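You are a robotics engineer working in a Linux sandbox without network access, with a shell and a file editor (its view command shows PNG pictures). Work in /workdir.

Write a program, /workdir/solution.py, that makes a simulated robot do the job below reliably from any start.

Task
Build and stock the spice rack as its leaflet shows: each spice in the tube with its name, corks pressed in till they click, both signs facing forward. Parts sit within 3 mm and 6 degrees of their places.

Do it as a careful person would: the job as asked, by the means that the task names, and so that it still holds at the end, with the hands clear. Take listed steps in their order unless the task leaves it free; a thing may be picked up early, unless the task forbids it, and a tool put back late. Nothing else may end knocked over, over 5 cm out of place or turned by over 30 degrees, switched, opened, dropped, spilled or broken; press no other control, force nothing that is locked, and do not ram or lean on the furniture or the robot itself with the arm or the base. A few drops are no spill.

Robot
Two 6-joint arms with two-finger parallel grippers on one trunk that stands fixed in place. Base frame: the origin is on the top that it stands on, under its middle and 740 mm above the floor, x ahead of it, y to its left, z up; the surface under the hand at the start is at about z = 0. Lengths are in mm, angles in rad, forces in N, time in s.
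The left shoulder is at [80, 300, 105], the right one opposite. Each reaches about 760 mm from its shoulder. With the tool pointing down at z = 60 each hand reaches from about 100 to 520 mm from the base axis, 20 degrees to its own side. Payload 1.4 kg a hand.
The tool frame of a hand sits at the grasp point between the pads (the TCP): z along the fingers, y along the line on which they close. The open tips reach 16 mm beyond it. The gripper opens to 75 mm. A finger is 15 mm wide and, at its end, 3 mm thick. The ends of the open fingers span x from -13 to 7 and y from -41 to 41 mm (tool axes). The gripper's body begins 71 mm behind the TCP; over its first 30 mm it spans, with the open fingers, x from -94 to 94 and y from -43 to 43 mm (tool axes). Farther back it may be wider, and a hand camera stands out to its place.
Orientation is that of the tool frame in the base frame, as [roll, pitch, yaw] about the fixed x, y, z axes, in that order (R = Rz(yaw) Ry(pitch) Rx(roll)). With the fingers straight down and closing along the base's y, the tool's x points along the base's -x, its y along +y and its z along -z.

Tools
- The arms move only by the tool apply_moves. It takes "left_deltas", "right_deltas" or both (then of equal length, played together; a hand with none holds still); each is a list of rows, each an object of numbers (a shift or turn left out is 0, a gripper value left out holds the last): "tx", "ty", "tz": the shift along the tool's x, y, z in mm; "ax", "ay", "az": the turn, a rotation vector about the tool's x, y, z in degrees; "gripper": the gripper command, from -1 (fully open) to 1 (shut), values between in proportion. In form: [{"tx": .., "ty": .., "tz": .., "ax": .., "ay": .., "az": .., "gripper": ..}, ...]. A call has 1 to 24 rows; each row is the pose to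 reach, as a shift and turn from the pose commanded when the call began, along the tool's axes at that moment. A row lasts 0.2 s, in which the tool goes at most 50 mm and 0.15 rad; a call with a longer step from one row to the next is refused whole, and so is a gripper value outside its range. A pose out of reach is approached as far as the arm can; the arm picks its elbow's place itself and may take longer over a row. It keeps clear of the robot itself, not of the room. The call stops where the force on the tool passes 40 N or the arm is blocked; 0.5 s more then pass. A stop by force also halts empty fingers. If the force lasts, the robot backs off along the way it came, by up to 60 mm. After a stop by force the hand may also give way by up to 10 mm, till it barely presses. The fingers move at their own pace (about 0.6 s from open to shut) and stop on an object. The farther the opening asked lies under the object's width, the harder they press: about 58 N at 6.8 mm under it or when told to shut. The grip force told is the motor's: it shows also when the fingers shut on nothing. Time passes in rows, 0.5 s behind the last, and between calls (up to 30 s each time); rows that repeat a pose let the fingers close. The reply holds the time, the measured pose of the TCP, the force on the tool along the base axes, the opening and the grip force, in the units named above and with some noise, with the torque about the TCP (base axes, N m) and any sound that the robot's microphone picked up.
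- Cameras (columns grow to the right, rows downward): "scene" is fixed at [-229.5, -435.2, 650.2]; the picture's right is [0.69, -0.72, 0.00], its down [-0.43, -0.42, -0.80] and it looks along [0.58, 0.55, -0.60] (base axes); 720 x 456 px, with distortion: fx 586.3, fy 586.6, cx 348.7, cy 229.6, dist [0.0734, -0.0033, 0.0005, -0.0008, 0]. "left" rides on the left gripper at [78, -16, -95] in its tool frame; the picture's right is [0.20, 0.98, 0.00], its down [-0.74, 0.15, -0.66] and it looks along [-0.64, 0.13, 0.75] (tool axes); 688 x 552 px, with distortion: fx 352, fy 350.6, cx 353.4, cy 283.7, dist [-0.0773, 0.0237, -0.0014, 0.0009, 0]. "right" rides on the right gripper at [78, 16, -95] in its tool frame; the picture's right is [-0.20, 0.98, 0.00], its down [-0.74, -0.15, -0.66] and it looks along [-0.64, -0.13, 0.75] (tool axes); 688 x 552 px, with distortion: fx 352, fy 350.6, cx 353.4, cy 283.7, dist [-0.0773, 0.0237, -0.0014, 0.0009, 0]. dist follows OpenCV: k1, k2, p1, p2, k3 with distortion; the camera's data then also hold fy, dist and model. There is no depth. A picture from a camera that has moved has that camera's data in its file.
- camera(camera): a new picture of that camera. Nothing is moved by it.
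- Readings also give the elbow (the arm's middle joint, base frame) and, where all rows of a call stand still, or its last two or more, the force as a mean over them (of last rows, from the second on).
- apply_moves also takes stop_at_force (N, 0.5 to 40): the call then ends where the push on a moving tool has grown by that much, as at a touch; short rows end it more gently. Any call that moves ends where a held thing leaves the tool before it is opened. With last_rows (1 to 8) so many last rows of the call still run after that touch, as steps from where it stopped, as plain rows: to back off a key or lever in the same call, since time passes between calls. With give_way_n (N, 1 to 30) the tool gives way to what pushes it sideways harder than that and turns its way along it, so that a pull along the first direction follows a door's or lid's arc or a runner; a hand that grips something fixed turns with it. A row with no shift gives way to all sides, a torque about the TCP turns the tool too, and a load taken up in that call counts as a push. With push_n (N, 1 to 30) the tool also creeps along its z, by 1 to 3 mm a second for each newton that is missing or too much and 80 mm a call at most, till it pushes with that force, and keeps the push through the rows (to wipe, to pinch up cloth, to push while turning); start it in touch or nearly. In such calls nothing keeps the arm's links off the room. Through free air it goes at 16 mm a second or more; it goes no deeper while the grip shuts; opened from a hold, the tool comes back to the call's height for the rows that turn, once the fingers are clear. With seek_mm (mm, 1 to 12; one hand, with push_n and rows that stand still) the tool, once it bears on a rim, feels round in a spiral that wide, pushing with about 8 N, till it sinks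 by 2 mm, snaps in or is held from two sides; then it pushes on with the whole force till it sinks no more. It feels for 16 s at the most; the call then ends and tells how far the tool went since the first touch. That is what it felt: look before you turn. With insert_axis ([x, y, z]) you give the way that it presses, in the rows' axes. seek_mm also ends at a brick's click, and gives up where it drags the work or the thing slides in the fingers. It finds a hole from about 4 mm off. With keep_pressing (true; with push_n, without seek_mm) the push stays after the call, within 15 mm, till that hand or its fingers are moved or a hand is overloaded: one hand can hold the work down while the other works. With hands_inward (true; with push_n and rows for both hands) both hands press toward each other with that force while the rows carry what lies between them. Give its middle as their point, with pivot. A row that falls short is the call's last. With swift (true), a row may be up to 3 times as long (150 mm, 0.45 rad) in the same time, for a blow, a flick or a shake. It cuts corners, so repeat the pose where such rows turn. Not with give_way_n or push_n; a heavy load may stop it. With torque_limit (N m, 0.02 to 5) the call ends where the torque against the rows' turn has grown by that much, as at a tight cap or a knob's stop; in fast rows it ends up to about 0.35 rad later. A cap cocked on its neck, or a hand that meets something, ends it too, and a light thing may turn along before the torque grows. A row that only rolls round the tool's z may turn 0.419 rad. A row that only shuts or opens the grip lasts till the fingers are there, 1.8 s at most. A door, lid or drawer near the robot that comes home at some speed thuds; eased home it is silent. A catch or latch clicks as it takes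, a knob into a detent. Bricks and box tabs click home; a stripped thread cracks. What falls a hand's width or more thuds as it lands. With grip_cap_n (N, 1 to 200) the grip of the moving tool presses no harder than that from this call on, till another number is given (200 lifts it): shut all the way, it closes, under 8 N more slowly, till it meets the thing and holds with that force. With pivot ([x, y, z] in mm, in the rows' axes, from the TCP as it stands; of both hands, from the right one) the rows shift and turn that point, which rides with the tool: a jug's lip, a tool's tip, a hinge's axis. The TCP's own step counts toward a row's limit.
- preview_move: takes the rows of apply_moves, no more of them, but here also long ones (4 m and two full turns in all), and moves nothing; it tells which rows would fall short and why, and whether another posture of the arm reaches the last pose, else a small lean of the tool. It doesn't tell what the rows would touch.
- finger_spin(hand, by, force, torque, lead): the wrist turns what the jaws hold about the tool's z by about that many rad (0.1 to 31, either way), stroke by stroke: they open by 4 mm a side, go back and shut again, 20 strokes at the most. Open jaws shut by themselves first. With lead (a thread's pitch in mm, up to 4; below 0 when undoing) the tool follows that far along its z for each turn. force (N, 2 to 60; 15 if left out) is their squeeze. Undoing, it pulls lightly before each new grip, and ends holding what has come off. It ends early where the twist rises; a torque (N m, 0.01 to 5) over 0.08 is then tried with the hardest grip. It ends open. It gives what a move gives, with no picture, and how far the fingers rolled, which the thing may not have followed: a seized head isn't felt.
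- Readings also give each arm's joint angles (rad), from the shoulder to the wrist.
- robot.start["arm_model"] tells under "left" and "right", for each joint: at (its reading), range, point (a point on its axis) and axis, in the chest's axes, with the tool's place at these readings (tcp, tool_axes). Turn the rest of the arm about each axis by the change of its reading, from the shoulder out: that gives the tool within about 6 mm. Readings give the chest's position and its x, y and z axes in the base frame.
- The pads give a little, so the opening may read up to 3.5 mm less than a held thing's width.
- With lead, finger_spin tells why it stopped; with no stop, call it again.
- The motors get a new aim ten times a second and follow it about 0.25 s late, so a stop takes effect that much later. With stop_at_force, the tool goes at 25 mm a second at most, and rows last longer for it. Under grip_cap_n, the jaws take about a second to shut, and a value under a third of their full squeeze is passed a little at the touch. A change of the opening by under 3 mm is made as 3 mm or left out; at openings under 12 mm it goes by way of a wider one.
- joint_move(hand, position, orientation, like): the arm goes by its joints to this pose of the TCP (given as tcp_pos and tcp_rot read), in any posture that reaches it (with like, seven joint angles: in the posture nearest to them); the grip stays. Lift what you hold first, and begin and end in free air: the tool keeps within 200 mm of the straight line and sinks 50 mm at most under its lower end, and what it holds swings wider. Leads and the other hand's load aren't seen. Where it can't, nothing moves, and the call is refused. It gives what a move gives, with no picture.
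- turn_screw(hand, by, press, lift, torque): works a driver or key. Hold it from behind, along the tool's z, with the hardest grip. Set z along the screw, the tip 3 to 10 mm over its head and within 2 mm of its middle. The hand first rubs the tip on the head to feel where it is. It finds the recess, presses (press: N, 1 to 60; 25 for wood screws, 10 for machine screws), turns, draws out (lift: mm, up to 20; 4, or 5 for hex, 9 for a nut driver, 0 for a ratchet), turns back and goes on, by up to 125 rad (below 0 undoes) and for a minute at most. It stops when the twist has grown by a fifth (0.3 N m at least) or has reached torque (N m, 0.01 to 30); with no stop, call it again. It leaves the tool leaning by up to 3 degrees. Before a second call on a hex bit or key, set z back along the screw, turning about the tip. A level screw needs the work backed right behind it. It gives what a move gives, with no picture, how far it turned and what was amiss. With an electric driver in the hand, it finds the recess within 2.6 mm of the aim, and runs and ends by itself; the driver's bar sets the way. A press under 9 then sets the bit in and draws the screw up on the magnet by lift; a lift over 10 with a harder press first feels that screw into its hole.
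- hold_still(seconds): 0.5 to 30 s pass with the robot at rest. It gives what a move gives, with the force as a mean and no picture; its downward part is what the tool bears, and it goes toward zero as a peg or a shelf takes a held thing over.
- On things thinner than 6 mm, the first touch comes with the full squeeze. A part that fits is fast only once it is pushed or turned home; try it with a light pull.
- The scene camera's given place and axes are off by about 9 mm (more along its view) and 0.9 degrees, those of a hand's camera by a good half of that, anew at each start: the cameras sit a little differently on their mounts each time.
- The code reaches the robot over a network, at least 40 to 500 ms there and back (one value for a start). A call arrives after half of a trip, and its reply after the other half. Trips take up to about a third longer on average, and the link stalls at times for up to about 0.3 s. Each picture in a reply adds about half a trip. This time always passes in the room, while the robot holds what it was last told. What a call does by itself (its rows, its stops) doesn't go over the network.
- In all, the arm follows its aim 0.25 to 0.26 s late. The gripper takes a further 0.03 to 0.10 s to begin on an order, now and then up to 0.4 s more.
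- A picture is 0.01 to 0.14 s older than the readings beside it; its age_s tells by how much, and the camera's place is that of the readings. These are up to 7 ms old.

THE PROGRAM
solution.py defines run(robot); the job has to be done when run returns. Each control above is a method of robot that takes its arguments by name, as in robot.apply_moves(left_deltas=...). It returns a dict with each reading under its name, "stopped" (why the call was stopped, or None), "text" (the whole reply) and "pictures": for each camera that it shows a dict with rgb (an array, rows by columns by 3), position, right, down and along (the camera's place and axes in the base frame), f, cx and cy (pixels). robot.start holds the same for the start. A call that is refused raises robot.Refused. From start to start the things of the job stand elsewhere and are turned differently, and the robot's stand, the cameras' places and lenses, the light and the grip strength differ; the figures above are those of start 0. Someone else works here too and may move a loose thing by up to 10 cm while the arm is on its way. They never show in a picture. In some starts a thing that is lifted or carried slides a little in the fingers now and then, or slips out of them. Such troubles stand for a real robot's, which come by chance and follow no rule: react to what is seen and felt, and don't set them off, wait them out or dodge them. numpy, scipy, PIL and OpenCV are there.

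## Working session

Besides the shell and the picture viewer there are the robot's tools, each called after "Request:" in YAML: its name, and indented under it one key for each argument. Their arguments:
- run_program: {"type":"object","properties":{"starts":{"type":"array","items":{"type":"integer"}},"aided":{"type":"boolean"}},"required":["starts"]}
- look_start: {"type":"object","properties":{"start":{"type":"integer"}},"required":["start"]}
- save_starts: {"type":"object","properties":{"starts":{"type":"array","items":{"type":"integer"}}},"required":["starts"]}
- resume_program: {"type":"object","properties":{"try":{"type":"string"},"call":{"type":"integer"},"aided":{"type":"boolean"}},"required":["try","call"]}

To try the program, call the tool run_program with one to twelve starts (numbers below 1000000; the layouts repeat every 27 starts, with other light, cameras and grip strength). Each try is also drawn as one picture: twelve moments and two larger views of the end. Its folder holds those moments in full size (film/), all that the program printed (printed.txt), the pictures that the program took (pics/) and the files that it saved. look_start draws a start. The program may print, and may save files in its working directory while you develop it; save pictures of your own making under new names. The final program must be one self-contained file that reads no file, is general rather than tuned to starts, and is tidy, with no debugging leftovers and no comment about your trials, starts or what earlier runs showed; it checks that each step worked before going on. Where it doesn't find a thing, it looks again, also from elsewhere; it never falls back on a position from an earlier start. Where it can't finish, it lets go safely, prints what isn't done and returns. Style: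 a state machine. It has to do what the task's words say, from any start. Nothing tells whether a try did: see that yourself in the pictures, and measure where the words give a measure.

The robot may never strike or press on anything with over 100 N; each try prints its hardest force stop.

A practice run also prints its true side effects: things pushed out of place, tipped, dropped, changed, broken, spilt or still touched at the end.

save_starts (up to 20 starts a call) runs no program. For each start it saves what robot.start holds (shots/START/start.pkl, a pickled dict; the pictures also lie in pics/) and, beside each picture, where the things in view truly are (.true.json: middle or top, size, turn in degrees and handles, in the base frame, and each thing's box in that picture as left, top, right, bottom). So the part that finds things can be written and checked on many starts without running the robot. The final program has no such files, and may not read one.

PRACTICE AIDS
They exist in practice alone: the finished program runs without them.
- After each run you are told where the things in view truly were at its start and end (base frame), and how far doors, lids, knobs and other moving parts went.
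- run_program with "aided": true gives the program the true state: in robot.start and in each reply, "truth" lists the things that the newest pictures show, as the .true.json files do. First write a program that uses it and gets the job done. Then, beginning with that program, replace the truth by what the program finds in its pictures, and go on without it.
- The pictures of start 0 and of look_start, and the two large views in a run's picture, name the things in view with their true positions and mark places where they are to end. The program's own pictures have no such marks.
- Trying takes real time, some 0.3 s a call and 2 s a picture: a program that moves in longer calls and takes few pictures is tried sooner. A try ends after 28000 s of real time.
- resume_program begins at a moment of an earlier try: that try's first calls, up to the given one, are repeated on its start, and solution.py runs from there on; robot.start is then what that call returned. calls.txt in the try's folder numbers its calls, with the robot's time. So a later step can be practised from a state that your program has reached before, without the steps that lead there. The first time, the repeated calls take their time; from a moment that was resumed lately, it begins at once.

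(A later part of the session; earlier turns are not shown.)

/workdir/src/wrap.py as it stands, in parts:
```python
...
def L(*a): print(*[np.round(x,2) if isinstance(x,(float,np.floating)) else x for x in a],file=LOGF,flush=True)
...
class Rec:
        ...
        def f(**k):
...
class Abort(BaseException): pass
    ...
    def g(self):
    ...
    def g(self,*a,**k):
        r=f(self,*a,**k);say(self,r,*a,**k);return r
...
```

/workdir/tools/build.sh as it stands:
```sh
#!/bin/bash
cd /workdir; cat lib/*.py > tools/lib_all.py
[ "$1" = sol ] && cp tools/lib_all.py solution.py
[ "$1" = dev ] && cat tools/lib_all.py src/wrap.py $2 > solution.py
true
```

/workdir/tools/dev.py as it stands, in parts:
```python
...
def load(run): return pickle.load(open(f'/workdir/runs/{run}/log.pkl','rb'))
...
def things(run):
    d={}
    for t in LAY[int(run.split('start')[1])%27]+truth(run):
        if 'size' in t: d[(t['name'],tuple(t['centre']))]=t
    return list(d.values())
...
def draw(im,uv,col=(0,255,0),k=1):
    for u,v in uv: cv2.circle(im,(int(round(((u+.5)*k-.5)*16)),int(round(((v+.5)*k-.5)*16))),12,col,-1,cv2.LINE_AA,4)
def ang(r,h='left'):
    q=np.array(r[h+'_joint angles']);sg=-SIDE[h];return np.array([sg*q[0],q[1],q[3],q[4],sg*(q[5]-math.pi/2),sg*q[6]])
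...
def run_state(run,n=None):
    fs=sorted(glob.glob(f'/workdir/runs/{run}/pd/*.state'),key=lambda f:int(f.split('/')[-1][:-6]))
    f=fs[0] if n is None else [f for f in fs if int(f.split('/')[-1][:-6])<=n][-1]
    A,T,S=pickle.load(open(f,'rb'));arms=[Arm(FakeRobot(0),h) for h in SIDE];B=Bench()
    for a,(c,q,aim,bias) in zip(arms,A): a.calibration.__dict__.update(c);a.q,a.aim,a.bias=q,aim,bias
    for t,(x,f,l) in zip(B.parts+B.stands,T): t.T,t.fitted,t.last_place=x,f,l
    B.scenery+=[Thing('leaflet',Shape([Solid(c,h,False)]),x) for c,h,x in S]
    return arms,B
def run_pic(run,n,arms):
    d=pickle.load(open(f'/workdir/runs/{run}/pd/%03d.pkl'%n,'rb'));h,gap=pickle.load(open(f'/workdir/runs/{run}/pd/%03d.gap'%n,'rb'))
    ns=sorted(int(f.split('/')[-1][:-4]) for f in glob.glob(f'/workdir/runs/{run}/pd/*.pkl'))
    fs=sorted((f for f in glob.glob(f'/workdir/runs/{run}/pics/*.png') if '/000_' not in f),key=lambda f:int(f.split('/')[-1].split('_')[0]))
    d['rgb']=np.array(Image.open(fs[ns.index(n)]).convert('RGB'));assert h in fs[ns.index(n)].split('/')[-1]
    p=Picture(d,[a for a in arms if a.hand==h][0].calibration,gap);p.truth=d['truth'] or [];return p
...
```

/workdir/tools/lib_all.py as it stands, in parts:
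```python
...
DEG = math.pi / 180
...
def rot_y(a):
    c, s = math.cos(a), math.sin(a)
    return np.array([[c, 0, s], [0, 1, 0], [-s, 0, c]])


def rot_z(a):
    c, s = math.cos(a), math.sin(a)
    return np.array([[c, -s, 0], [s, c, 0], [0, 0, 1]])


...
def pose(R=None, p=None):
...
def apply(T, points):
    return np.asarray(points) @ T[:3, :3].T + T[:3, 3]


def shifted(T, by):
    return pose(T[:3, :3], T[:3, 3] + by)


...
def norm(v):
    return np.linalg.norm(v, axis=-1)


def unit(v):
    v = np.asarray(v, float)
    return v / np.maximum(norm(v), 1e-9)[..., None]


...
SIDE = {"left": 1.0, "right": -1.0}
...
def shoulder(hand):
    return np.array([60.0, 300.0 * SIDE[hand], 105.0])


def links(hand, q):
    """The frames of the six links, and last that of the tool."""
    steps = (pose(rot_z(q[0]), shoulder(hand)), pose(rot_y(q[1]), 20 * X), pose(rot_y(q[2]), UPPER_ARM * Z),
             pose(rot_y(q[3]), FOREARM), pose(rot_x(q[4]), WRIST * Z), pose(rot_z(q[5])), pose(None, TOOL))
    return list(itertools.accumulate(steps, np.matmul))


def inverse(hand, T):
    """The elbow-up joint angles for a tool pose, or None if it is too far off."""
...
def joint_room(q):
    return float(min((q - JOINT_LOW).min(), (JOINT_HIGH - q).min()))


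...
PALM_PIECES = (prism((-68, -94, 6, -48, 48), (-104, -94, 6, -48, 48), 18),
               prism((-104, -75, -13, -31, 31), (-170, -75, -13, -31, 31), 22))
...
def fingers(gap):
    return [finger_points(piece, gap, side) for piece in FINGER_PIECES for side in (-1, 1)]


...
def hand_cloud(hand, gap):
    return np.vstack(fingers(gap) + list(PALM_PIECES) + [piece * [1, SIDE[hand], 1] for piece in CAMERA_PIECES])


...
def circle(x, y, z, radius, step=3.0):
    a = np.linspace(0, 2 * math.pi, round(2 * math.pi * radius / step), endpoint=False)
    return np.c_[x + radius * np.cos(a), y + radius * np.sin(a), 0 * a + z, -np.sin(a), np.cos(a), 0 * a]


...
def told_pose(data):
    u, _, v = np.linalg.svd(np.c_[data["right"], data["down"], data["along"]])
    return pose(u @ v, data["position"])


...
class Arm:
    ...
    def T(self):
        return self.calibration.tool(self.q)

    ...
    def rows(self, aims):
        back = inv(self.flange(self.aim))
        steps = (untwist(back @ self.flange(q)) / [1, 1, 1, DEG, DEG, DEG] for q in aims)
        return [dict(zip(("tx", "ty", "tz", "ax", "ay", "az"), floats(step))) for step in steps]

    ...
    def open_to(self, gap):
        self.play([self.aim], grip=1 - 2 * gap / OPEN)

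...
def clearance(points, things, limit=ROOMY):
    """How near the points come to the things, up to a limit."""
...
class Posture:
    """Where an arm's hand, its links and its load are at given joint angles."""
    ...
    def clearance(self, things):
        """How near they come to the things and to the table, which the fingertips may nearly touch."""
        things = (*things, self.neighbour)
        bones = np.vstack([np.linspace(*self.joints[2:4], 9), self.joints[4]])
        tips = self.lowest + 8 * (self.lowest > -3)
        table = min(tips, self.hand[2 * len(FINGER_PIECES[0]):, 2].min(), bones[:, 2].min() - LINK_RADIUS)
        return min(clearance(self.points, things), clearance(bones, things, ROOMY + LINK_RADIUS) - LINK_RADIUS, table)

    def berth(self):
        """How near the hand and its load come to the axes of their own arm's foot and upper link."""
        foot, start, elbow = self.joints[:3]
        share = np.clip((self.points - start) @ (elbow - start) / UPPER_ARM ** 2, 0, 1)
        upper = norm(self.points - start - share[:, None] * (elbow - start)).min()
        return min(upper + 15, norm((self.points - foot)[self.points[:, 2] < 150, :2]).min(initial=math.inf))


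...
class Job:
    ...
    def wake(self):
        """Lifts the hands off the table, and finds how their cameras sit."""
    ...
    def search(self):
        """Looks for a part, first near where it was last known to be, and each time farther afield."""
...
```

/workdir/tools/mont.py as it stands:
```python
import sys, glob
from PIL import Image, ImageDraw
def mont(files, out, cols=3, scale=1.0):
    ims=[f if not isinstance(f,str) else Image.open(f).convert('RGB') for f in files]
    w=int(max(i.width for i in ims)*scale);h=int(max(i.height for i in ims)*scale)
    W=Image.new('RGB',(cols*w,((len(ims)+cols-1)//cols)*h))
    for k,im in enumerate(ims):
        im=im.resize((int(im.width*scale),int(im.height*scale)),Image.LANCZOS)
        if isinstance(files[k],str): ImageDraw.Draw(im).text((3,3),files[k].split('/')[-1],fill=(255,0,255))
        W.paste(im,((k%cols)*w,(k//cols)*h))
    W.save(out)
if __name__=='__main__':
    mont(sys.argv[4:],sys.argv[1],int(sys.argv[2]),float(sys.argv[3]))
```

```bash
cd /workdir; cat lib/20_hand.py; sed -n '/^# The arm/,$p' lib/10_geometry.py | head -120; grep -n "def \|^class \|^[A-Z_]* =" lib/10_geometry.py | head -70
```

```text
# ---------------------------------------------------------------------------------------------
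# The shape of a hand, in tool axes
# ---------------------------------------------------------------------------------------------

OPEN = 75.0


def prism(near, far, step=9.0):
    """Points all over a piece that runs between two rectangles, each given as (z, x0, x1, y0, y1)."""
    near, far = np.array(near, float), np.array(far, float)
    rings = []
    for z, x0, x1, y0, y1 in np.linspace(near, far, math.ceil(abs(far[0] - near[0]) / step) + 1):
        p = grid(*(np.linspace(a, b, math.ceil((b - a) / step) + 1) for a, b in ((x0, x1), (y0, y1))), [z])
        rings.append(p[np.isin(p[:, 0], (x0, x1)) | np.isin(p[:, 1], (y0, y1)) | (z == near[0])])
    return np.vstack(rings)


FINGER_PIECES = (prism((16, -8, 5.5, 0, 3), (-12, -31, 5.5, 0, 7.7), 7),
                 prism((-12, -31, 5.5, 0, 7.7), (-38, -55, 5.5, 0, 18.6), 13),
                 prism((-38, -55, 5.5, 0, 18.6), (-72, -94, 5.5, 0, 30), 18))
PALM_PIECES = (prism((-68, -94, 6, -48, 48), (-104, -94, 6, -48, 48), 18),
               prism((-104, -75, -13, -31, 31), (-170, -75, -13, -31, 31), 22))
CAMERA_PIECES = (prism((-78, 62, 100, -38, 8), (-125, 62, 112, -38, 8), 18),
                 prism((-105, 0, 62, -25, 5), (-130, 0, 62, -25, 5), 22))
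PALM_SECTION = grid(np.linspace(-94, 100, 40), [0], [-67])
FINGER_LINES = {"tip": ((5.06, 3.0, 14.8), (5.27, 6.9, -7.9)), "flank": ((5.32, 9.0, -15.3), (5.39, 22.5, -47.7)),
                "back": ((-13.2, -0.2, 7.5), (-50.5, 2.3, -33.4)), "end": ((3.9, 0.9, 16.0), (4.3, 2.1, 16.0))}


def finger_points(points, gap, side):
    return (np.asarray(points) + [0, gap / 2, 0]) * [1, side, 1]


def fingers(gap):
    return [finger_points(piece, gap, side) for piece in FINGER_PIECES for side in (-1, 1)]


@functools.cache
def hand_cloud(hand, gap):
    return np.vstack(fingers(gap) + list(PALM_PIECES) + [piece * [1, SIDE[hand], 1] for piece in CAMERA_PIECES])


def finger_outline(hand, gap):
    """Samples of those edges of the fingers that their own camera sees against the background."""
    samples = []
    for side in (-1, 1):
        for name, (a, b) in FINGER_LINES.items():
            if name == "back" and gap < (60 if side * SIDE[hand] < 0 else 30):
                continue
            samples.append(line(finger_points(a, gap, side), finger_points(b, gap, side), 2.0))
    return np.vstack(samples)

28:DEG = math.pi / 180
30:ORIGIN = np.zeros(3)
33:def rot_x(a):
38:def rot_y(a):
43:def rot_z(a):
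48:def turn(vector):
52:def turn_vector(R):
56:def pose(R=None, p=None):
65:def inv(T):
69:def apply(T, points):
73:def shifted(T, by):
77:def twist(v):
82:def untwist(T):
86:def slid(T, v):
91:def between(A, B, share):
96:def norm(v):
100:def unit(v):
105:def angle_between(u, v):
109:def cross_matrix(v):
113:def grid(*axes):
121:SIDE = {"left": 1.0, "right": -1.0}
122:JOINT_LOW = np.array([-2.58, -1.535, 0.035, -1.535, -1.535, -2.059])
123:JOINT_HIGH = np.array([2.58, 2.059, 3.054, 1.535, 1.535, 2.059])
124:JOINT_AXIS = (2, 1, 1, 1, 0, 2)
125:UPPER_ARM = 264.0
126:FOREARM = np.array([-60.0, 0.0, 245.0])
127:WRIST = 74.0
128:TOOL = np.array([44.0, 0.0, 166.3])
129:LINK_MASSES = ((1, 1.47, (0, 0, 132)), (2, 0.98, (-55, 0, 121)), (3, 0.47, (0, 0, 55)),
131:FLEX = np.array([0, 0.035, 0.06, 0.2, 0.7, 0]) * DEG
132:STIFFNESS = np.array([80, 80, 80, 10, 10, 10]) * 1000.0
135:def shoulder(hand):
139:def links(hand, q):
146:def inverse(hand, T):
165:def joint_room(q):
169:def jacobian(hand, q, point):
176:def sag(hand, q):
188:def polar_pose(hand, swing, out, height, tilt, roll=0, side=0):
194:class Calibration:
197:    def __init__(self, hand, told_mount):
204:    def set_errors(self, offsets, miss_at_home):
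210:    def tool(self, q):
213:    def camera(self, q):
216:    def angles(self, T):
```

```bash
cd /workdir; sed -n 118,220p lib/10_geometry.py; ls runs/024_start70/film; grep -n -E "^ *(36[5-9]|37[0-2]|44[2-9]|450)\b" runs/024_start70/calls.txt | cut -c1-200
```

```text
# Kinematics
# ---------------------------------------------------------------------------------------------

SIDE = {"left": 1.0, "right": -1.0}
JOINT_LOW = np.array([-2.58, -1.535, 0.035, -1.535, -1.535, -2.059])
JOINT_HIGH = np.array([2.58, 2.059, 3.054, 1.535, 1.535, 2.059])
JOINT_AXIS = (2, 1, 1, 1, 0, 2)
UPPER_ARM = 264.0
FOREARM = np.array([-60.0, 0.0, 245.0])
WRIST = 74.0
TOOL = np.array([44.0, 0.0, 166.3])
LINK_MASSES = ((1, 1.47, (0, 0, 132)), (2, 0.98, (-55, 0, 121)), (3, 0.47, (0, 0, 55)),
               (4, 0.40, (20, 0, 5)), (5, 0.75, (5, 0, 85)))
FLEX = np.array([0, 0.035, 0.06, 0.2, 0.7, 0]) * DEG
STIFFNESS = np.array([80, 80, 80, 10, 10, 10]) * 1000.0


def shoulder(hand):
    return np.array([60.0, 300.0 * SIDE[hand], 105.0])


def links(hand, q):
    """The frames of the six links, and last that of the tool."""
    steps = (pose(rot_z(q[0]), shoulder(hand)), pose(rot_y(q[1]), 20 * X), pose(rot_y(q[2]), UPPER_ARM * Z),
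             pose(rot_y(q[3]), FOREARM), pose(rot_x(q[4]), WRIST * Z), pose(rot_z(q[5])), pose(None, TOOL))
    return list(itertools.accumulate(steps, np.matmul))


def inverse(hand, T):
    """The elbow-up joint angles for a tool pose, or None if it is too far off."""
    w = T[:3, 3] - T[:3, :3] @ TOOL - shoulder(hand)
    swing = math.atan2(w[1], w[0])
    M = rot_z(-swing) @ T[:3, :3]
    pitch = math.atan2(M[0, 2], M[2, 2]) % (2 * math.pi)
    out = math.hypot(w[0], w[1]) - 20 - WRIST * math.sin(pitch)
    up = w[2] - WRIST * math.cos(pitch)
    fore = math.hypot(FOREARM[0], FOREARM[2])
    c = (out * out + up * up - UPPER_ARM ** 2 - fore ** 2) / (2 * UPPER_ARM * fore)
    if abs(c) > 1:
        return None
    bend = math.acos(c)
    lift = math.atan2(out, up) - math.atan2(fore * math.sin(bend), UPPER_ARM + fore * c)
    elbow = bend + math.atan2(-FOREARM[0], FOREARM[2])
    return np.array([swing, lift, elbow, pitch - lift - elbow, -math.asin(max(-1.0, min(1.0, M[1, 2]))),
                     math.atan2(M[1, 0], M[1, 1])])


def joint_room(q):
    return float(min((q - JOINT_LOW).min(), (JOINT_HIGH - q).min()))


def jacobian(hand, q, point):
    """How a point that rides on the tool moves with each joint, in mm a rad."""
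    frames = links(hand, q)
    p = apply(frames[-1], point)
    return np.array([np.cross(frame[:3, axis], p - frame[:3, 3]) for frame, axis in zip(frames, JOINT_AXIS)]).T


def sag(hand, q):
    """How far each joint bends under the weight of the arm."""
    frames = links(hand, q)
    torque = np.zeros(6)
    for link, mass, centre in LINK_MASSES:
        p = apply(frames[link], centre)
        for j in range(link + 1):
            lever, axis = p - frames[j][:3, 3], frames[j][:3, JOINT_AXIS[j]]
            torque[j] += 9.81e-3 * mass * (lever[0] * axis[1] - lever[1] * axis[0])
    return FLEX * torque


def polar_pose(hand, swing, out, height, tilt, roll=0, side=0):
    """A tool pose around an arm's own axis; the angles are in degrees."""
    R = rot_z(swing * DEG) @ rot_y(math.pi - tilt * DEG) @ rot_x(side * DEG) @ rot_z(roll * DEG)
    return pose(R, shoulder(hand) * [1, 1, 0] + rot_z(swing * DEG) @ [out, 0, height])


class Calibration:
    """What turns an arm's readings into the true poses of its tool and its camera."""

    def __init__(self, hand, told_mount):
        self.hand = hand
        self.told_mount = told_mount
        self.mount = told_mount
        self.offsets = np.zeros(6)
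        self.shift = np.zeros(3)

    def set_errors(self, offsets, miss_at_home):
        """The readings are nearly right about the tool's place in the middle of the arm's range."""
        home = polar_pose(self.hand, 0, 340, 120, 0)
        self.offsets, self.shift = offsets, np.zeros(3)
        self.shift = home[:3, 3] + miss_at_home - self.tool(inverse(self.hand, home))[:3, 3]

    def tool(self, q):
        return shifted(links(self.hand, q + self.offsets + sag(self.hand, q))[-1], self.shift)

    def camera(self, q):
        return self.tool(q) @ self.mount

    def angles(self, T):
        """The joint readings at which the tool truly has this pose, or None."""
        q = inverse(self.hand, shifted(T, -self.shift))
        return None if q is None else q - self.offsets - sag(self.hand, q - self.offsets)

00_0s.png
01_54s.png
02_97s.png
03_197s.png
04_283s.png
05_445s.png
06_620s.png
07_911s.png
08_1069s.png
09_1320s.png
10_1545s.png
11_1841s.png
365:365 1085.6 s preview_move
366:366 1086.6 s apply_moves
367:367 1092.0 s apply_moves
368:368 1092.1 s camera
369:369 1093.5 s apply_moves
370:370 1094.7 s apply_moves
371:371 1095.5 s apply_moves
372:372 1096.7 s apply_moves
442:442 1310.2 s apply_moves
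443:443 1318.6 s apply_moves
444:444 1319.7 s apply_moves
445:445 1319.8 s camera
446:446 1321.3 s apply_moves
447:447 1323.3 s apply_moves
448:448 1328.7 s apply_moves
449:449 1330.9 s apply_moves
450:450 1331.7 s joint_move
```

View /workdir/runs/024_start70/film.png

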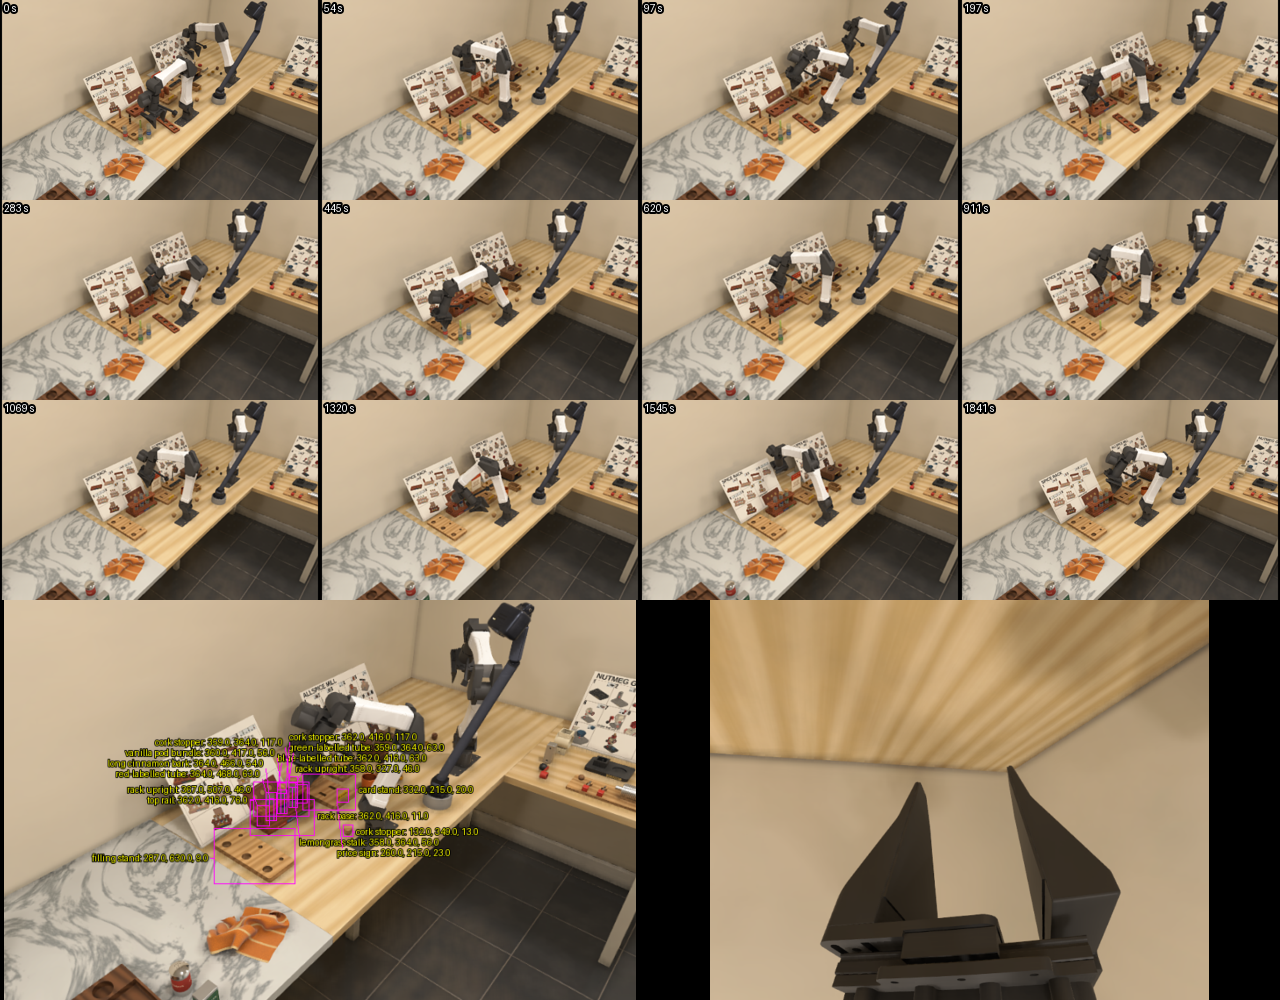

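```bash
cd /workdir; tools/py - <<'E'
from dev import *
a=Image.open('/workdir/runs/024_start70/film/09_1320s.png');print(a.size)
w,h=a.size
a.crop((int(w*.25),int(h*.2),int(w*.75),int(h*.75))).resize((900,620),Image.LANCZOS).save('/workdir/view/a.png')
arms,B=run_state('024_start70',440)
for n in (368,445):
    p=run_pic('024_start70',n,arms);q=p.q
    P=Posture(arms[0],q,48)
    print(n,np.degrees(q).round(1),P.joints.round().tolist(),P.T[:3,3].round(),P.T[:3,2],'berth',P.berth(),[(t.name,round(P.clearance([t]))) for t in B.things() if P.clearance([t])<25])
E
```

```text
(640, 400)
368 [ 51.9  23.1 121.2  81.6   2.7  -3.1] [[60.0, 300.0, 105.0], [72.0, 316.0, 105.0], [136.0, 397.0, 348.0], [254.0, 548.0, 184.0], [222.0, 506.0, 132.0]] [147. 382.  54.] [-0.36 -0.64 -0.68] berth 65.8678395993011 [('cork of the red tube', 25)]Traceback (most recent call last):
  File "<stdin>", line 7, in <module>
  File "/workdir/tools/dev.py", line 177, in run_pic
    d=pickle.load(open(f'/workdir/runs/{run}/pd/%03d.pkl'%n,'rb'));h,gap=pickle.load(open(f'/workdir/runs/{run}/pd/%03d.gap'%n,'rb'))
                  ~~~~^^^^^^^^^^^^^^^^^^^^^^^^^^^^^^^^^^^^^^^^^^^
FileNotFoundError: [Errno 2] No such file or directory: '/workdir/runs/024_start70/pd/445.pkl'
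```

View /workdir/view/a.png

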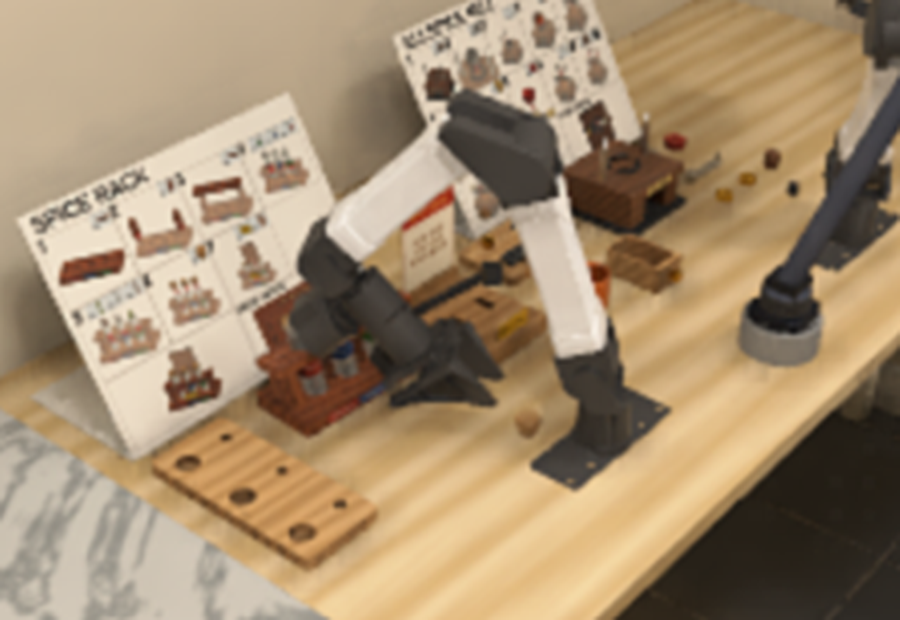

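```bash
cd /workdir; ls shots | tr '\n' ' '; tools/py - <<'E'
from dev import *
import json
out=[]
for s in sorted(int(x) for x in os.listdir('/workdir/shots')):
    st=pickle.load(open(f'/workdir/shots/{s}/start.pkl','rb'));d=st['pictures']['scene']
    T=told_pose(d)
    for h in SIDE:
        q=ang(st,h);F=links(h,q);w=F[4][:3,3];v=unit(w-T[:3,3])
        out.append((round(float(abs(v@F[3][:3,1])),2),round(float(d['f']/norm(w-T[:3,3])),2),s,h))
print(sorted(out,key=lambda o:-o[0]*o[1])[:14])
E
```

```text
0 1 10 11 12 13 14 15 16 17 18 19 2 20 21 22 23 24 25 26 3 4 5 6 7 8 9 [(0.69, 0.55, 0, 'left'), (0.65, 0.57, 21, 'left'), (0.68, 0.53, 17, 'left'), (0.65, 0.55, 19, 'left'), (0.71, 0.49, 22, 'left'), (0.59, 0.58, 16, 'left'), (0.71, 0.48, 1, 'right'), (0.46, 0.66, 24, 'left'), (0.53, 0.55, 8, 'left'), (0.39, 0.73, 4, 'left'), (0.43, 0.66, 25, 'left'), (0.8, 0.33, 16, 'right'), (0.45, 0.58, 7, 'left'), (0.43, 0.57, 26, 'left')]
```

```bash
cd /workdir; cat > /tmp/ov.py <<'E'
from dev import *
ims=[]
for s,h in ((0,'left'),(21,'left'),(4,'left'),(1,'right')):
    st=pickle.load(open(f'/workdir/shots/{s}/start.pkl','rb'));d=st['pictures']['scene']
    T=told_pose(d);q=ang(st,h);F=links(h,q)
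    K=np.array([[d['f'],0,d['cx']],[0,d.get('fy',d['f']),d['cy']],[0,0,1]])
    def pr(P):
        c=(np.atleast_2d(P)-T[:3,3])@T[:3,:3];return cv2.projectPoints(c,np.zeros(3),np.zeros(3),K,np.array(d.get('dist',np.zeros(5)),float))[0][:,0]
    k=3;im=cv2.resize(np.ascontiguousarray(d['rgb'],np.uint8),None,fx=k,fy=k,interpolation=cv2.INTER_CUBIC)
    J=np.array([f[:3,3] for f in F])
    for a,b in zip(J,J[1:]): draw(im,pr(np.linspace(a,b,14)),(0,255,0),k)
    for x in range(-100,41,20):
        u,v=pr(apply(F[4],[x,0,0]))[0]*k+1;cv2.circle(im,(int(u),int(v)),2,(255,0,255),-1)
    u,v=pr((J[2]+J[4]+J[6])/3)[0]*k
    im=np.pad(im,((400,400),(400,400),(0,0)))[int(v)+400-280:int(v)+400+280,int(u)+400-300:int(u)+400+300];ims.append(im)
Image.fromarray(np.vstack([np.hstack(ims[:2]),np.hstack(ims[2:])])).save('/workdir/view/a.png')
E
tools/py /tmp/ov.py
```

```text
(no output)
```

View /workdir/view/a.png

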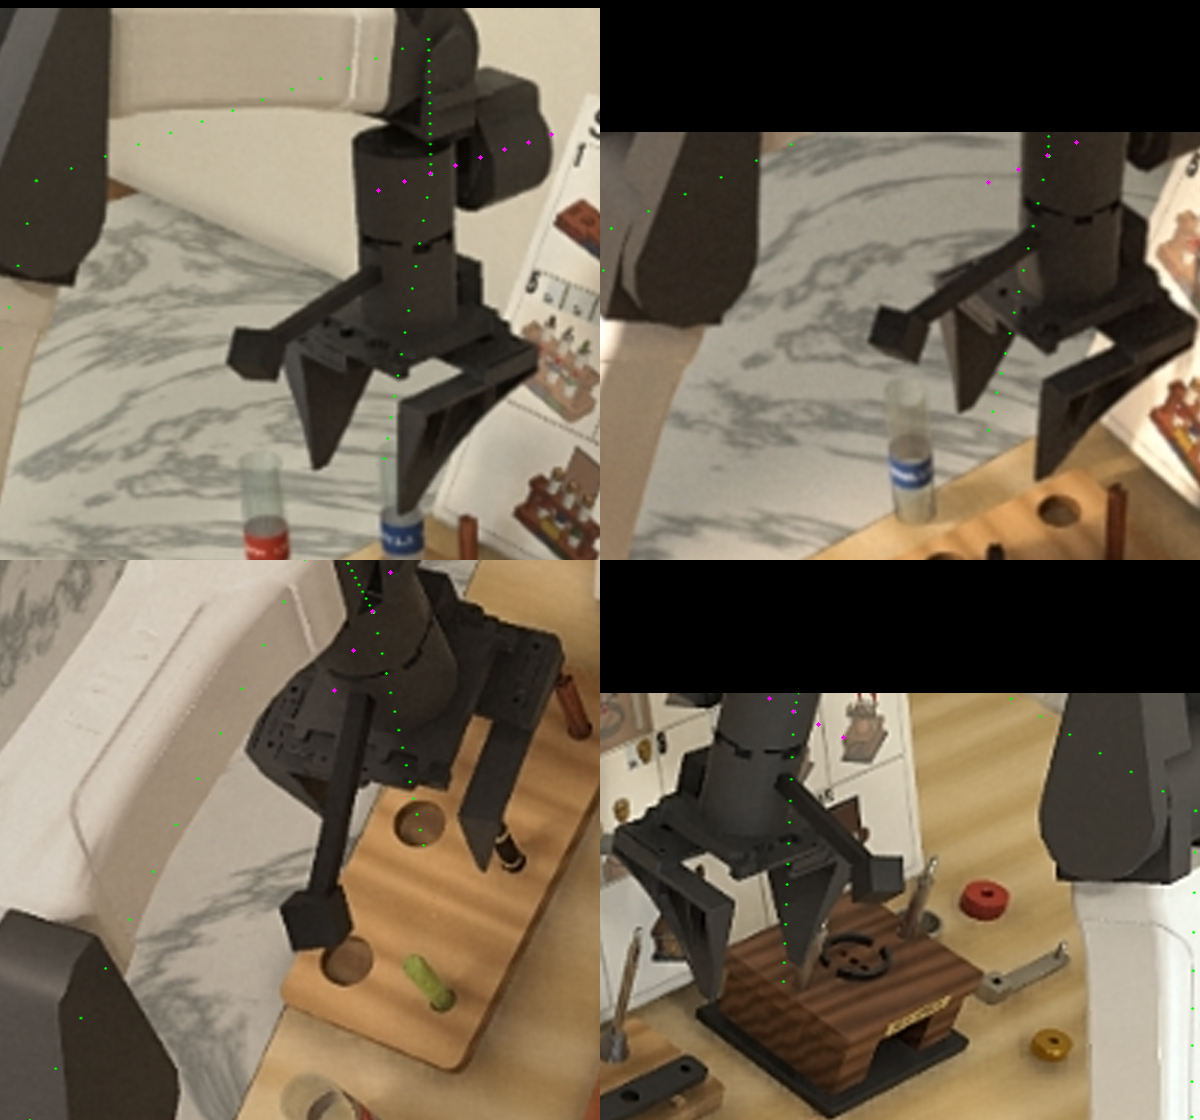

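```bash
cd /workdir; cat > src/selfc.py <<'E'

def HOOK(job):
    job.wake()
    rb=job.arms[0].robot;out=[]
    rng=np.random.default_rng(int(os.getcwd().split('start')[1]))
    for arm in job.arms:
        s=SIDE[arm.hand]
        for gap in (48,12,70):
            arm.open_to(gap)
            n=0
            while n<(130 if gap==48 else 60):
                post=rng.random()<.25
                az=rng.uniform(-85,85)*DEG;r=rng.uniform(45,130)
                p=shoulder(arm.hand)*[1,1,0]+[r*math.cos(az),r*math.sin(az),rng.uniform(8,90)]
                if post:
                    az=rng.uniform(-10,70)*s*DEG;r=rng.uniform(55,100);p=np.array([-12+r*math.cos(az),r*math.sin(az),rng.uniform(8,90)])
                R=rot_z(rng.uniform(0,7))@rot_y(math.pi-rng.uniform(-10,55)*DEG)
                T=pose(R,p);q=inverse(arm.hand,T)
                if q is None or joint_room(q)<2*DEG: continue
                out_=unit((p-(np.array([-12,0,0]) if post else shoulder(arm.hand)))*[1,1,0])
                qs=[inverse(arm.hand,shifted(T,d*out_)) for d in np.linspace(128,0,17)]
                if any(x is None or joint_room(x)<1*DEG for x in qs): continue
                if apply(T,hand_cloud(arm.hand,gap))[:,2].min()<0: continue
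                aims=[*np.linspace(arm.aim,qs[0],8)[1:-1],*qs]
                try: t=rb.r.preview_move(**{arm.hand+'_deltas':arm.rows(aims)})['text']
                except rb.Refused as e: continue
                out.append((arm.hand,gap,post,np.array(aims),t));n+=1
        arm.open_to(10)
    pickle.dump(out,open('probe.pkl','wb'))
    print(len(out),out[0][-1][-400:],out[1][-1][-400:])
    raise SystemExit
E
tools/build.sh dev src/selfc.py
```

```text
(no output)
```

Request:
run_program:
  starts: [70,63]
  aided: true

```text
start 70: the program ran to its end; ended at 71 s after 528 calls; force stops 0; side effects: none; picture: runs/025_start70/film.png
truly, at the start (base frame, mm): rack base middle [358.0, 416.0, 11.0], turned -93.0 degrees; top rail middle [130.0, 438.0, 6.0], turned 170.0 degrees; rack upright middle [327.0, 243.0, 42.0], turned -90.0 degrees; rack upright middle [327.0, 187.0, 42.0], turned -90.0 degrees; red-labelled tube middle [214.0, 709.0, 53.0], turned -53.0 degrees; long cinnamon bark middle [377.0, 599.0, 45.0], turned -90.0 degrees; blue-labelled tube middle [120.0, 609.0, 53.0], turned 42.0 degrees; vanilla pod bundle middle [287.0, 599.0, 47.0], turned -90.0 degrees; green-labelled tube middle [125.0, 673.0, 53.0], turned -178.0 degrees; lemongrass stalk middle [197.0, 599.0, 47.0], turned -90.0 degrees; header sign middle [401.0, 215.0, 90.0], turned -90.0 degrees; price sign middle [260.0, 215.0, 23.0], turned -90.0 degrees; cork stopper middle [116.0, 100.0, 13.0], turned 14.0 degrees; cork stopper middle [132.0, 349.0, 13.0], turned 50.0 degrees; ring burr middle [397.0, -295.0, 10.0], turned -55.0 degrees; steel crank middle [317.0, -331.0, 9.0], turned -90.0 degrees
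truly, at the end (base frame, mm): rack base middle [358.0, 416.0, 11.0], turned -93.0 degrees; top rail middle [130.0, 438.0, 6.0], turned 170.0 degrees; rack upright middle [327.0, 243.0, 42.0], turned -90.0 degrees; rack upright middle [327.0, 187.0, 42.0], turned -90.0 degrees; red-labelled tube middle [214.0, 709.0, 53.0], turned -53.0 degrees; long cinnamon bark middle [377.0, 599.0, 45.0], turned -90.0 degrees; blue-labelled tube middle [120.0, 609.0, 53.0], turned 42.0 degrees; vanilla pod bundle middle [287.0, 599.0, 47.0], turned -90.0 degrees; green-labelled tube middle [125.0, 673.0, 53.0], turned -178.0 degrees; lemongrass stalk middle [197.0, 599.0, 47.0], turned -90.0 degrees; header sign middle [401.0, 215.0, 90.0], turned -90.0 degrees; price sign middle [260.0, 215.0, 23.0], turned -90.0 degrees; cork stopper middle [116.0, 100.0, 13.0], turned 14.0 degrees; cork stopper middle [132.0, 349.0, 13.0], turned 50.0 degrees; filling stand middle [287.0, 630.0, 9.0], turned -90.0 degrees; rack leaflet middle [536.0, 475.0, 133.0], turned -90.0 degrees
500 left hand would fall short: row 22, 23 (row 22: the arm would meet the robot's body; short by 7.0 mm and 0.0 rad; no clear posture reaches the last pose from here) left hand would fall short: row 12, 13, 14, 15, 16, 17, 18, 19, 20, 21, 22, 23 (row 12: the arm would meet the robot's body; short by 7.0 mm and 0.0 rad; no clear posture reaches the last pose from here)

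start 63: the program ran to its end; ended at 131 s after 528 calls; force stops 0; side effects: none; picture: runs/025_start63/film.png
truly, at the start (base frame, mm): rack base middle [369.0, 267.0, 11.0], turned -110.0 degrees; top rail middle [172.0, 273.0, 6.0], turned 76.0 degrees; rack upright middle [377.0, 93.0, 42.0], turned -90.0 degrees; rack upright middle [377.0, 37.0, 42.0], turned -90.0 degrees; red-labelled tube middle [141.0, 440.0, 53.0], turned 54.0 degrees; long cinnamon bark middle [427.0, 449.0, 45.0], turned -90.0 degrees; blue-labelled tube middle [150.0, 555.0, 53.0], turned 76.0 degrees; vanilla pod bundle middle [337.0, 449.0, 47.0], turned -90.0 degrees; green-labelled tube middle [519.0, 503.0, 53.0], turned 178.0 degrees; lemongrass stalk middle [247.0, 449.0, 47.0], turned -90.0 degrees; header sign middle [451.0, 65.0, 90.0], turned -90.0 degrees; price sign middle [310.0, 65.0, 23.0], turned -90.0 degrees; cork stopper middle [160.0, -84.0, 13.0], turned -132.0 degrees; cork stopper middle [181.0, 51.0, 13.0], turned -75.0 degrees; cork stopper middle [249.0, -9.0, 13.0], turned 178.0 degrees; walnut mill box middle [402.0, -310.0, 67.0], turned -90.0 degrees
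truly, at the end (base frame, mm): rack base middle [369.0, 267.0, 11.0], turned -110.0 degrees; top rail middle [172.0, 273.0, 6.0], turned 76.0 degrees; rack upright middle [377.0, 93.0, 42.0], turned -90.0 degrees; rack upright middle [377.0, 37.0, 42.0], turned -90.0 degrees; red-labelled tube middle [141.0, 440.0, 53.0], turned 54.0 degrees; long cinnamon bark middle [427.0, 449.0, 45.0], turned -90.0 degrees; vanilla pod bundle middle [337.0, 449.0, 47.0], turned -90.0 degrees; green-labelled tube middle [519.0, 503.0, 53.0], turned 178.0 degrees; lemongrass stalk middle [247.0, 449.0, 47.0], turned -90.0 degrees; header sign middle [451.0, 65.0, 90.0], turned -90.0 degrees; price sign middle [310.0, 65.0, 23.0], turned -90.0 degrees; cork stopper middle [160.0, -84.0, 13.0], turned -132.0 degrees; cork stopper middle [181.0, 51.0, 13.0], turned -75.0 degrees; cork stopper middle [249.0, -9.0, 13.0], turned 178.0 degrees; filling stand middle [337.0, 480.0, 9.0], turned -90.0 degrees; steel crank middle [367.0, -481.0, 9.0], turned -90.0 degrees
500 left hand would fall short: row 12, 13, 14, 15, 16, 17, 18, 19, 20, 21, 22, 23 (row 12: the arm would meet the robot's body; short by 10.0 mm and 0.0 rad; no clear posture reaches the last pose from here) left hand would fall short: row 9, 10, 11, 12, 13, 14, 15, 16, 17, 18, 19, 20, 21, 22, 23 (row 9: the arm would meet the robot's body; short by 9.0 mm and 0.0 rad; no clear posture reaches the last pose from here)
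```

```bash
cd /workdir; cat > tools/selfc.py <<'E'
from dev import *
import re
def data():
    D=[]
    for run in ('025_start70','025_start63'):
        for h,gap,post,aims,t in pickle.load(open(f'/workdir/runs/{run}/probe.pkl','rb')):
            m=re.search(r'\(row (\d+): ([^;]*); short by ([\d.]+) mm',t)
            if not m: D.append((run,h,gap,post,aims[-1],'free'));continue
            k=int(m[1])-1
            if 'body' not in m[2] or k<7: D.append((run,h,gap,post,aims[k],'early' if 'body' in m[2] else m[2]));continue
            D.append((run,h,gap,post,aims[k]+(aims[k-1]-aims[k])*float(m[3])/8,'edge'))
    return D
def seg(P,a,b):
    s=np.clip((P-a)@(b-a)/((b-a)@(b-a)),0,1);return norm(P-a-s[:,None]*(b-a)).min()
def feats(h,gap,q):
    F=links(h,q);J=[f[:3,3] for f in F]
    groups=[np.vstack(fingers(gap)[:2]),np.vstack(fingers(gap)[2:]),np.vstack(PALM_PIECES),np.array([[78,-16*SIDE[h],-95.]])]
    segs=[(J[0]*[1,1,0],J[0]*[1,1,.6]),(J[0]*[1,1,.6],J[1]),(J[1],J[2]),(np.array([-12,0,0.]),np.array([-12,0,55.])),(np.array([-12,0,55.]),np.array([-12,0,400.]))]
    return np.array([[seg(apply(F[-1],g),*s) for s in segs] for g in groups])
if __name__=='__main__':
    D=data();print(Counter((d[3],d[5]) for d in D))
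    for post in (False,True):
        for kind in ('edge','free'):
            X=np.array([feats(d[1],d[2],d[4]) for d in D if d[3]==post and d[5]==kind])
            print('post',post,kind,len(X))
            if len(X):
                for pc in (0,5,25,50): print(pc,np.percentile(X,pc,axis=0)[:,3:].round().tolist() if post else np.percentile(X,pc,axis=0)[:,:3].round().tolist())
E
tools/py tools/selfc.py
```

```text
Counter({(False, 'edge'): 594, (True, 'edge'): 119, (False, 'free'): 110, (True, 'early'): 48, (True, 'free'): 37, (True, 'joint 6 at its end (1 is at the shoulder)'): 29, (False, 'joint 6 at its end (1 is at the shoulder)'): 27, (False, 'early'): 19, (True, 'joint 4, 6 at its end (1 is at the shoulder)'): 10, (True, 'joint 4 at its end (1 is at the shoulder)'): 7})
post False edge 594
0 [[63.0, 50.0, 50.0], [47.0, 41.0, 42.0], [54.0, 25.0, 25.0], [64.0, 56.0, 45.0]]
5 [[78.0, 61.0, 61.0], [68.0, 45.0, 45.0], [70.0, 38.0, 38.0], [85.0, 61.0, 56.0]]
25 [[88.0, 82.0, 84.0], [80.0, 49.0, 49.0], [88.0, 53.0, 53.0], [101.0, 69.0, 66.0]]
50 [[103.0, 99.0, 102.0], [91.0, 63.0, 63.0], [104.0, 66.0, 66.0], [117.0, 87.0, 83.0]]
post False free 110
0 [[64.0, 51.0, 51.0], [68.0, 44.0, 44.0], [70.0, 40.0, 40.0], [79.0, 57.0, 49.0]]
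5 [[74.0, 58.0, 58.0], [73.0, 49.0, 49.0], [79.0, 43.0, 43.0], [91.0, 70.0, 55.0]]
25 [[88.0, 73.0, 73.0], [83.0, 53.0, 53.0], [89.0, 54.0, 54.0], [112.0, 76.0, 70.0]]
50 [[97.0, 85.0, 85.0], [89.0, 60.0, 60.0], [102.0, 64.0, 63.0], [127.0, 95.0, 92.0]]
post True edge 119
0 [[49.0, 42.0], [47.0, 9.0], [44.0, 4.0], [50.0, 20.0]]
5 [[56.0, 49.0], [53.0, 17.0], [54.0, 10.0], [66.0, 32.0]]
25 [[63.0, 62.0], [59.0, 34.0], [72.0, 32.0], [89.0, 51.0]]
50 [[70.0, 69.0], [64.0, 45.0], [87.0, 47.0], [117.0, 90.0]]
post True free 37
0 [[47.0, 41.0], [51.0, 17.0], [39.0, 5.0], [73.0, 25.0]]
5 [[54.0, 48.0], [54.0, 23.0], [56.0, 9.0], [85.0, 40.0]]
25 [[62.0, 55.0], [62.0, 34.0], [79.0, 22.0], [97.0, 55.0]]
50 [[68.0, 66.0], [70.0, 42.0], [95.0, 38.0], [132.0, 79.0]]
```

```bash
cd /workdir; cat > /tmp/f.py <<'E'
from selfc import *
from scipy.optimize import least_squares
D=data()
def prep(d):
    h,gap,q=d[1],d[2],d[4];F=links(h,q)
    P=apply(F[-1],np.vstack(fingers(gap)+list(PALM_PIECES)+[[[78,-16*SIDE[h],-95.]]]))
    return F,P,len(np.vstack(fingers(gap)))
E=[prep(d) for d in D if d[5]=='edge' and not d[3]];FR=[prep(d) for d in D if d[5]=='free' and not d[3]]
def sd(P,a,b):
    s=np.clip((P-a)@(b-a)/((b-a)@(b-a)),0,1);return norm(P-a-s[:,None]*(b-a))
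def gaps(x,e):
    F,P,n=e;m=np.zeros(len(P));m[n:]=x[0];m[-1]=x[1]
    o=F[0][:3,3]*[1,1,0]
    return np.array([(sd(P,o,o+x[2]*Z)-m).min()-x[3],(sd(P,apply(F[1],[0,-x[4],0]),apply(F[1],[0,x[4],0]))-m).min()-x[5],(sd(P,F[1][:3,3],F[2][:3,3])-m).min()-x[6]])
x0=np.array([0,10,50,50,15,45,42.])
r=least_squares(lambda x:[gaps(x,e).min() for e in E],x0,loss='soft_l1',f_scale=2,diff_step=1e-2,x_scale=5)
print(r.x);G=np.array([gaps(r.x,e) for e in E]);g=G.min(1)
print('edge',np.percentile(g,[0,1,5,25,50,75,95,99,100]),np.bincount(G.argmin(1)))
print('free',np.percentile([gaps(r.x,e).min() for e in FR],[0,1,5,25,50]))
DE=[d for d in D if d[5]=='edge' and not d[3]]
for k in np.argsort(-g)[:14]:
    d=DE[k];F,P,n=E[k];o=shoulder(d[1])*[1,1,0];L=P-o;i=L[:,2].argmin()
    print(round(g[k]),d[0][-2:],d[1],d[2],np.degrees(d[4]).round().tolist(),'tcp',(F[-1][:3,3]-o).round(),'low',L[i].round())
for run in ('025_start70','025_start63'):
    for h in SIDE: print(run,h,np.percentile([x for x,d in zip(g,DE) if d[0]==run and d[1]==h],[5,25,50,75,95]))
E
cp /tmp/f.py tools/f.py; tools/py tools/f.py
```

```text
[-5.01 19.15 50.02 52.56  0.   48.84 37.56]
edge [-18.88 -12.34  -8.92  -3.07   0.13   3.71  23.56  38.61  65.07] [  9 551  34]
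free [-10.6   -8.68  -5.41   1.04   4.92]
65 63 right 48 [72.0, -21.0, 151.0, 14.0, 2.0, 3.0] tcp [ 82. 244.  20.] low [107. 240.   4.]
53 63 left 48 [-69.0, -30.0, 154.0, 27.0, -19.0, -31.0] tcp [ 103. -180.   18.] low [ 121. -160.    2.]
52 70 right 70 [52.0, -37.0, 158.0, 28.0, 30.0, 39.0] tcp [165. 117.  24.] low [174.  79.   9.]
46 70 right 48 [-49.0, -36.0, 155.0, 30.0, -40.0, -46.0] tcp [191. -97.  48.] low [ 203. -123.   33.]
45 70 left 12 [-79.0, -41.0, 163.0, 17.0, -35.0, -34.0] tcp [ 114. -187.   33.] low [ 117. -199.   19.]
42 70 left 48 [74.0, -30.0, 151.0, 43.0, 39.0, 67.0] tcp [119. 145.  31.] low [126. 121.  15.]
38 63 left 70 [77.0, -11.0, 133.0, 67.0, 4.0, -22.0] tcp [ 55. 123.  56.] low [ 20. 122.  39.]
37 70 right 12 [31.0, -37.0, 156.0, 36.0, 23.0, 40.0] tcp [169.  56.  18.] low [171.  47.   2.]
35 70 right 48 [66.0, -11.0, 141.0, 57.0, -5.0, 39.0] tcp [ 15. 140.  23.] low [  7. 166.   6.]
35 70 right 48 [-85.0, -22.0, 135.0, 67.0, -0.0, 32.0] tcp [  36. -128.   68.] low [   8. -122.   52.]
35 63 left 48 [-68.0, -15.0, 137.0, 64.0, 3.0, -27.0] tcp [  20. -128.   47.] low [   7. -152.   30.]
34 63 right 70 [-88.0, -15.0, 133.0, 69.0, -5.0, 39.0] tcp [  46. -136.   68.] low [  72. -164.   51.]
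34 70 left 12 [-70.0, -32.0, 153.0, 21.0, 6.0, 8.0] tcp [  67. -225.   39.] low [  59. -232.   23.]
32 70 right 48 [74.0, -24.0, 138.0, 65.0, 1.0, 32.0] tcp [ 17. 130.  60.] low [ -5. 147.  44.]
025_start70 left [-9.45 -2.86  0.24  3.59 24.91]
025_start70 right [-9.5  -3.15  0.01  3.66 28.42]
025_start63 left [-8.76 -3.01  0.19  3.94 23.31]
025_start63 right [-8.24 -3.08  0.06  3.5  14.52]
```

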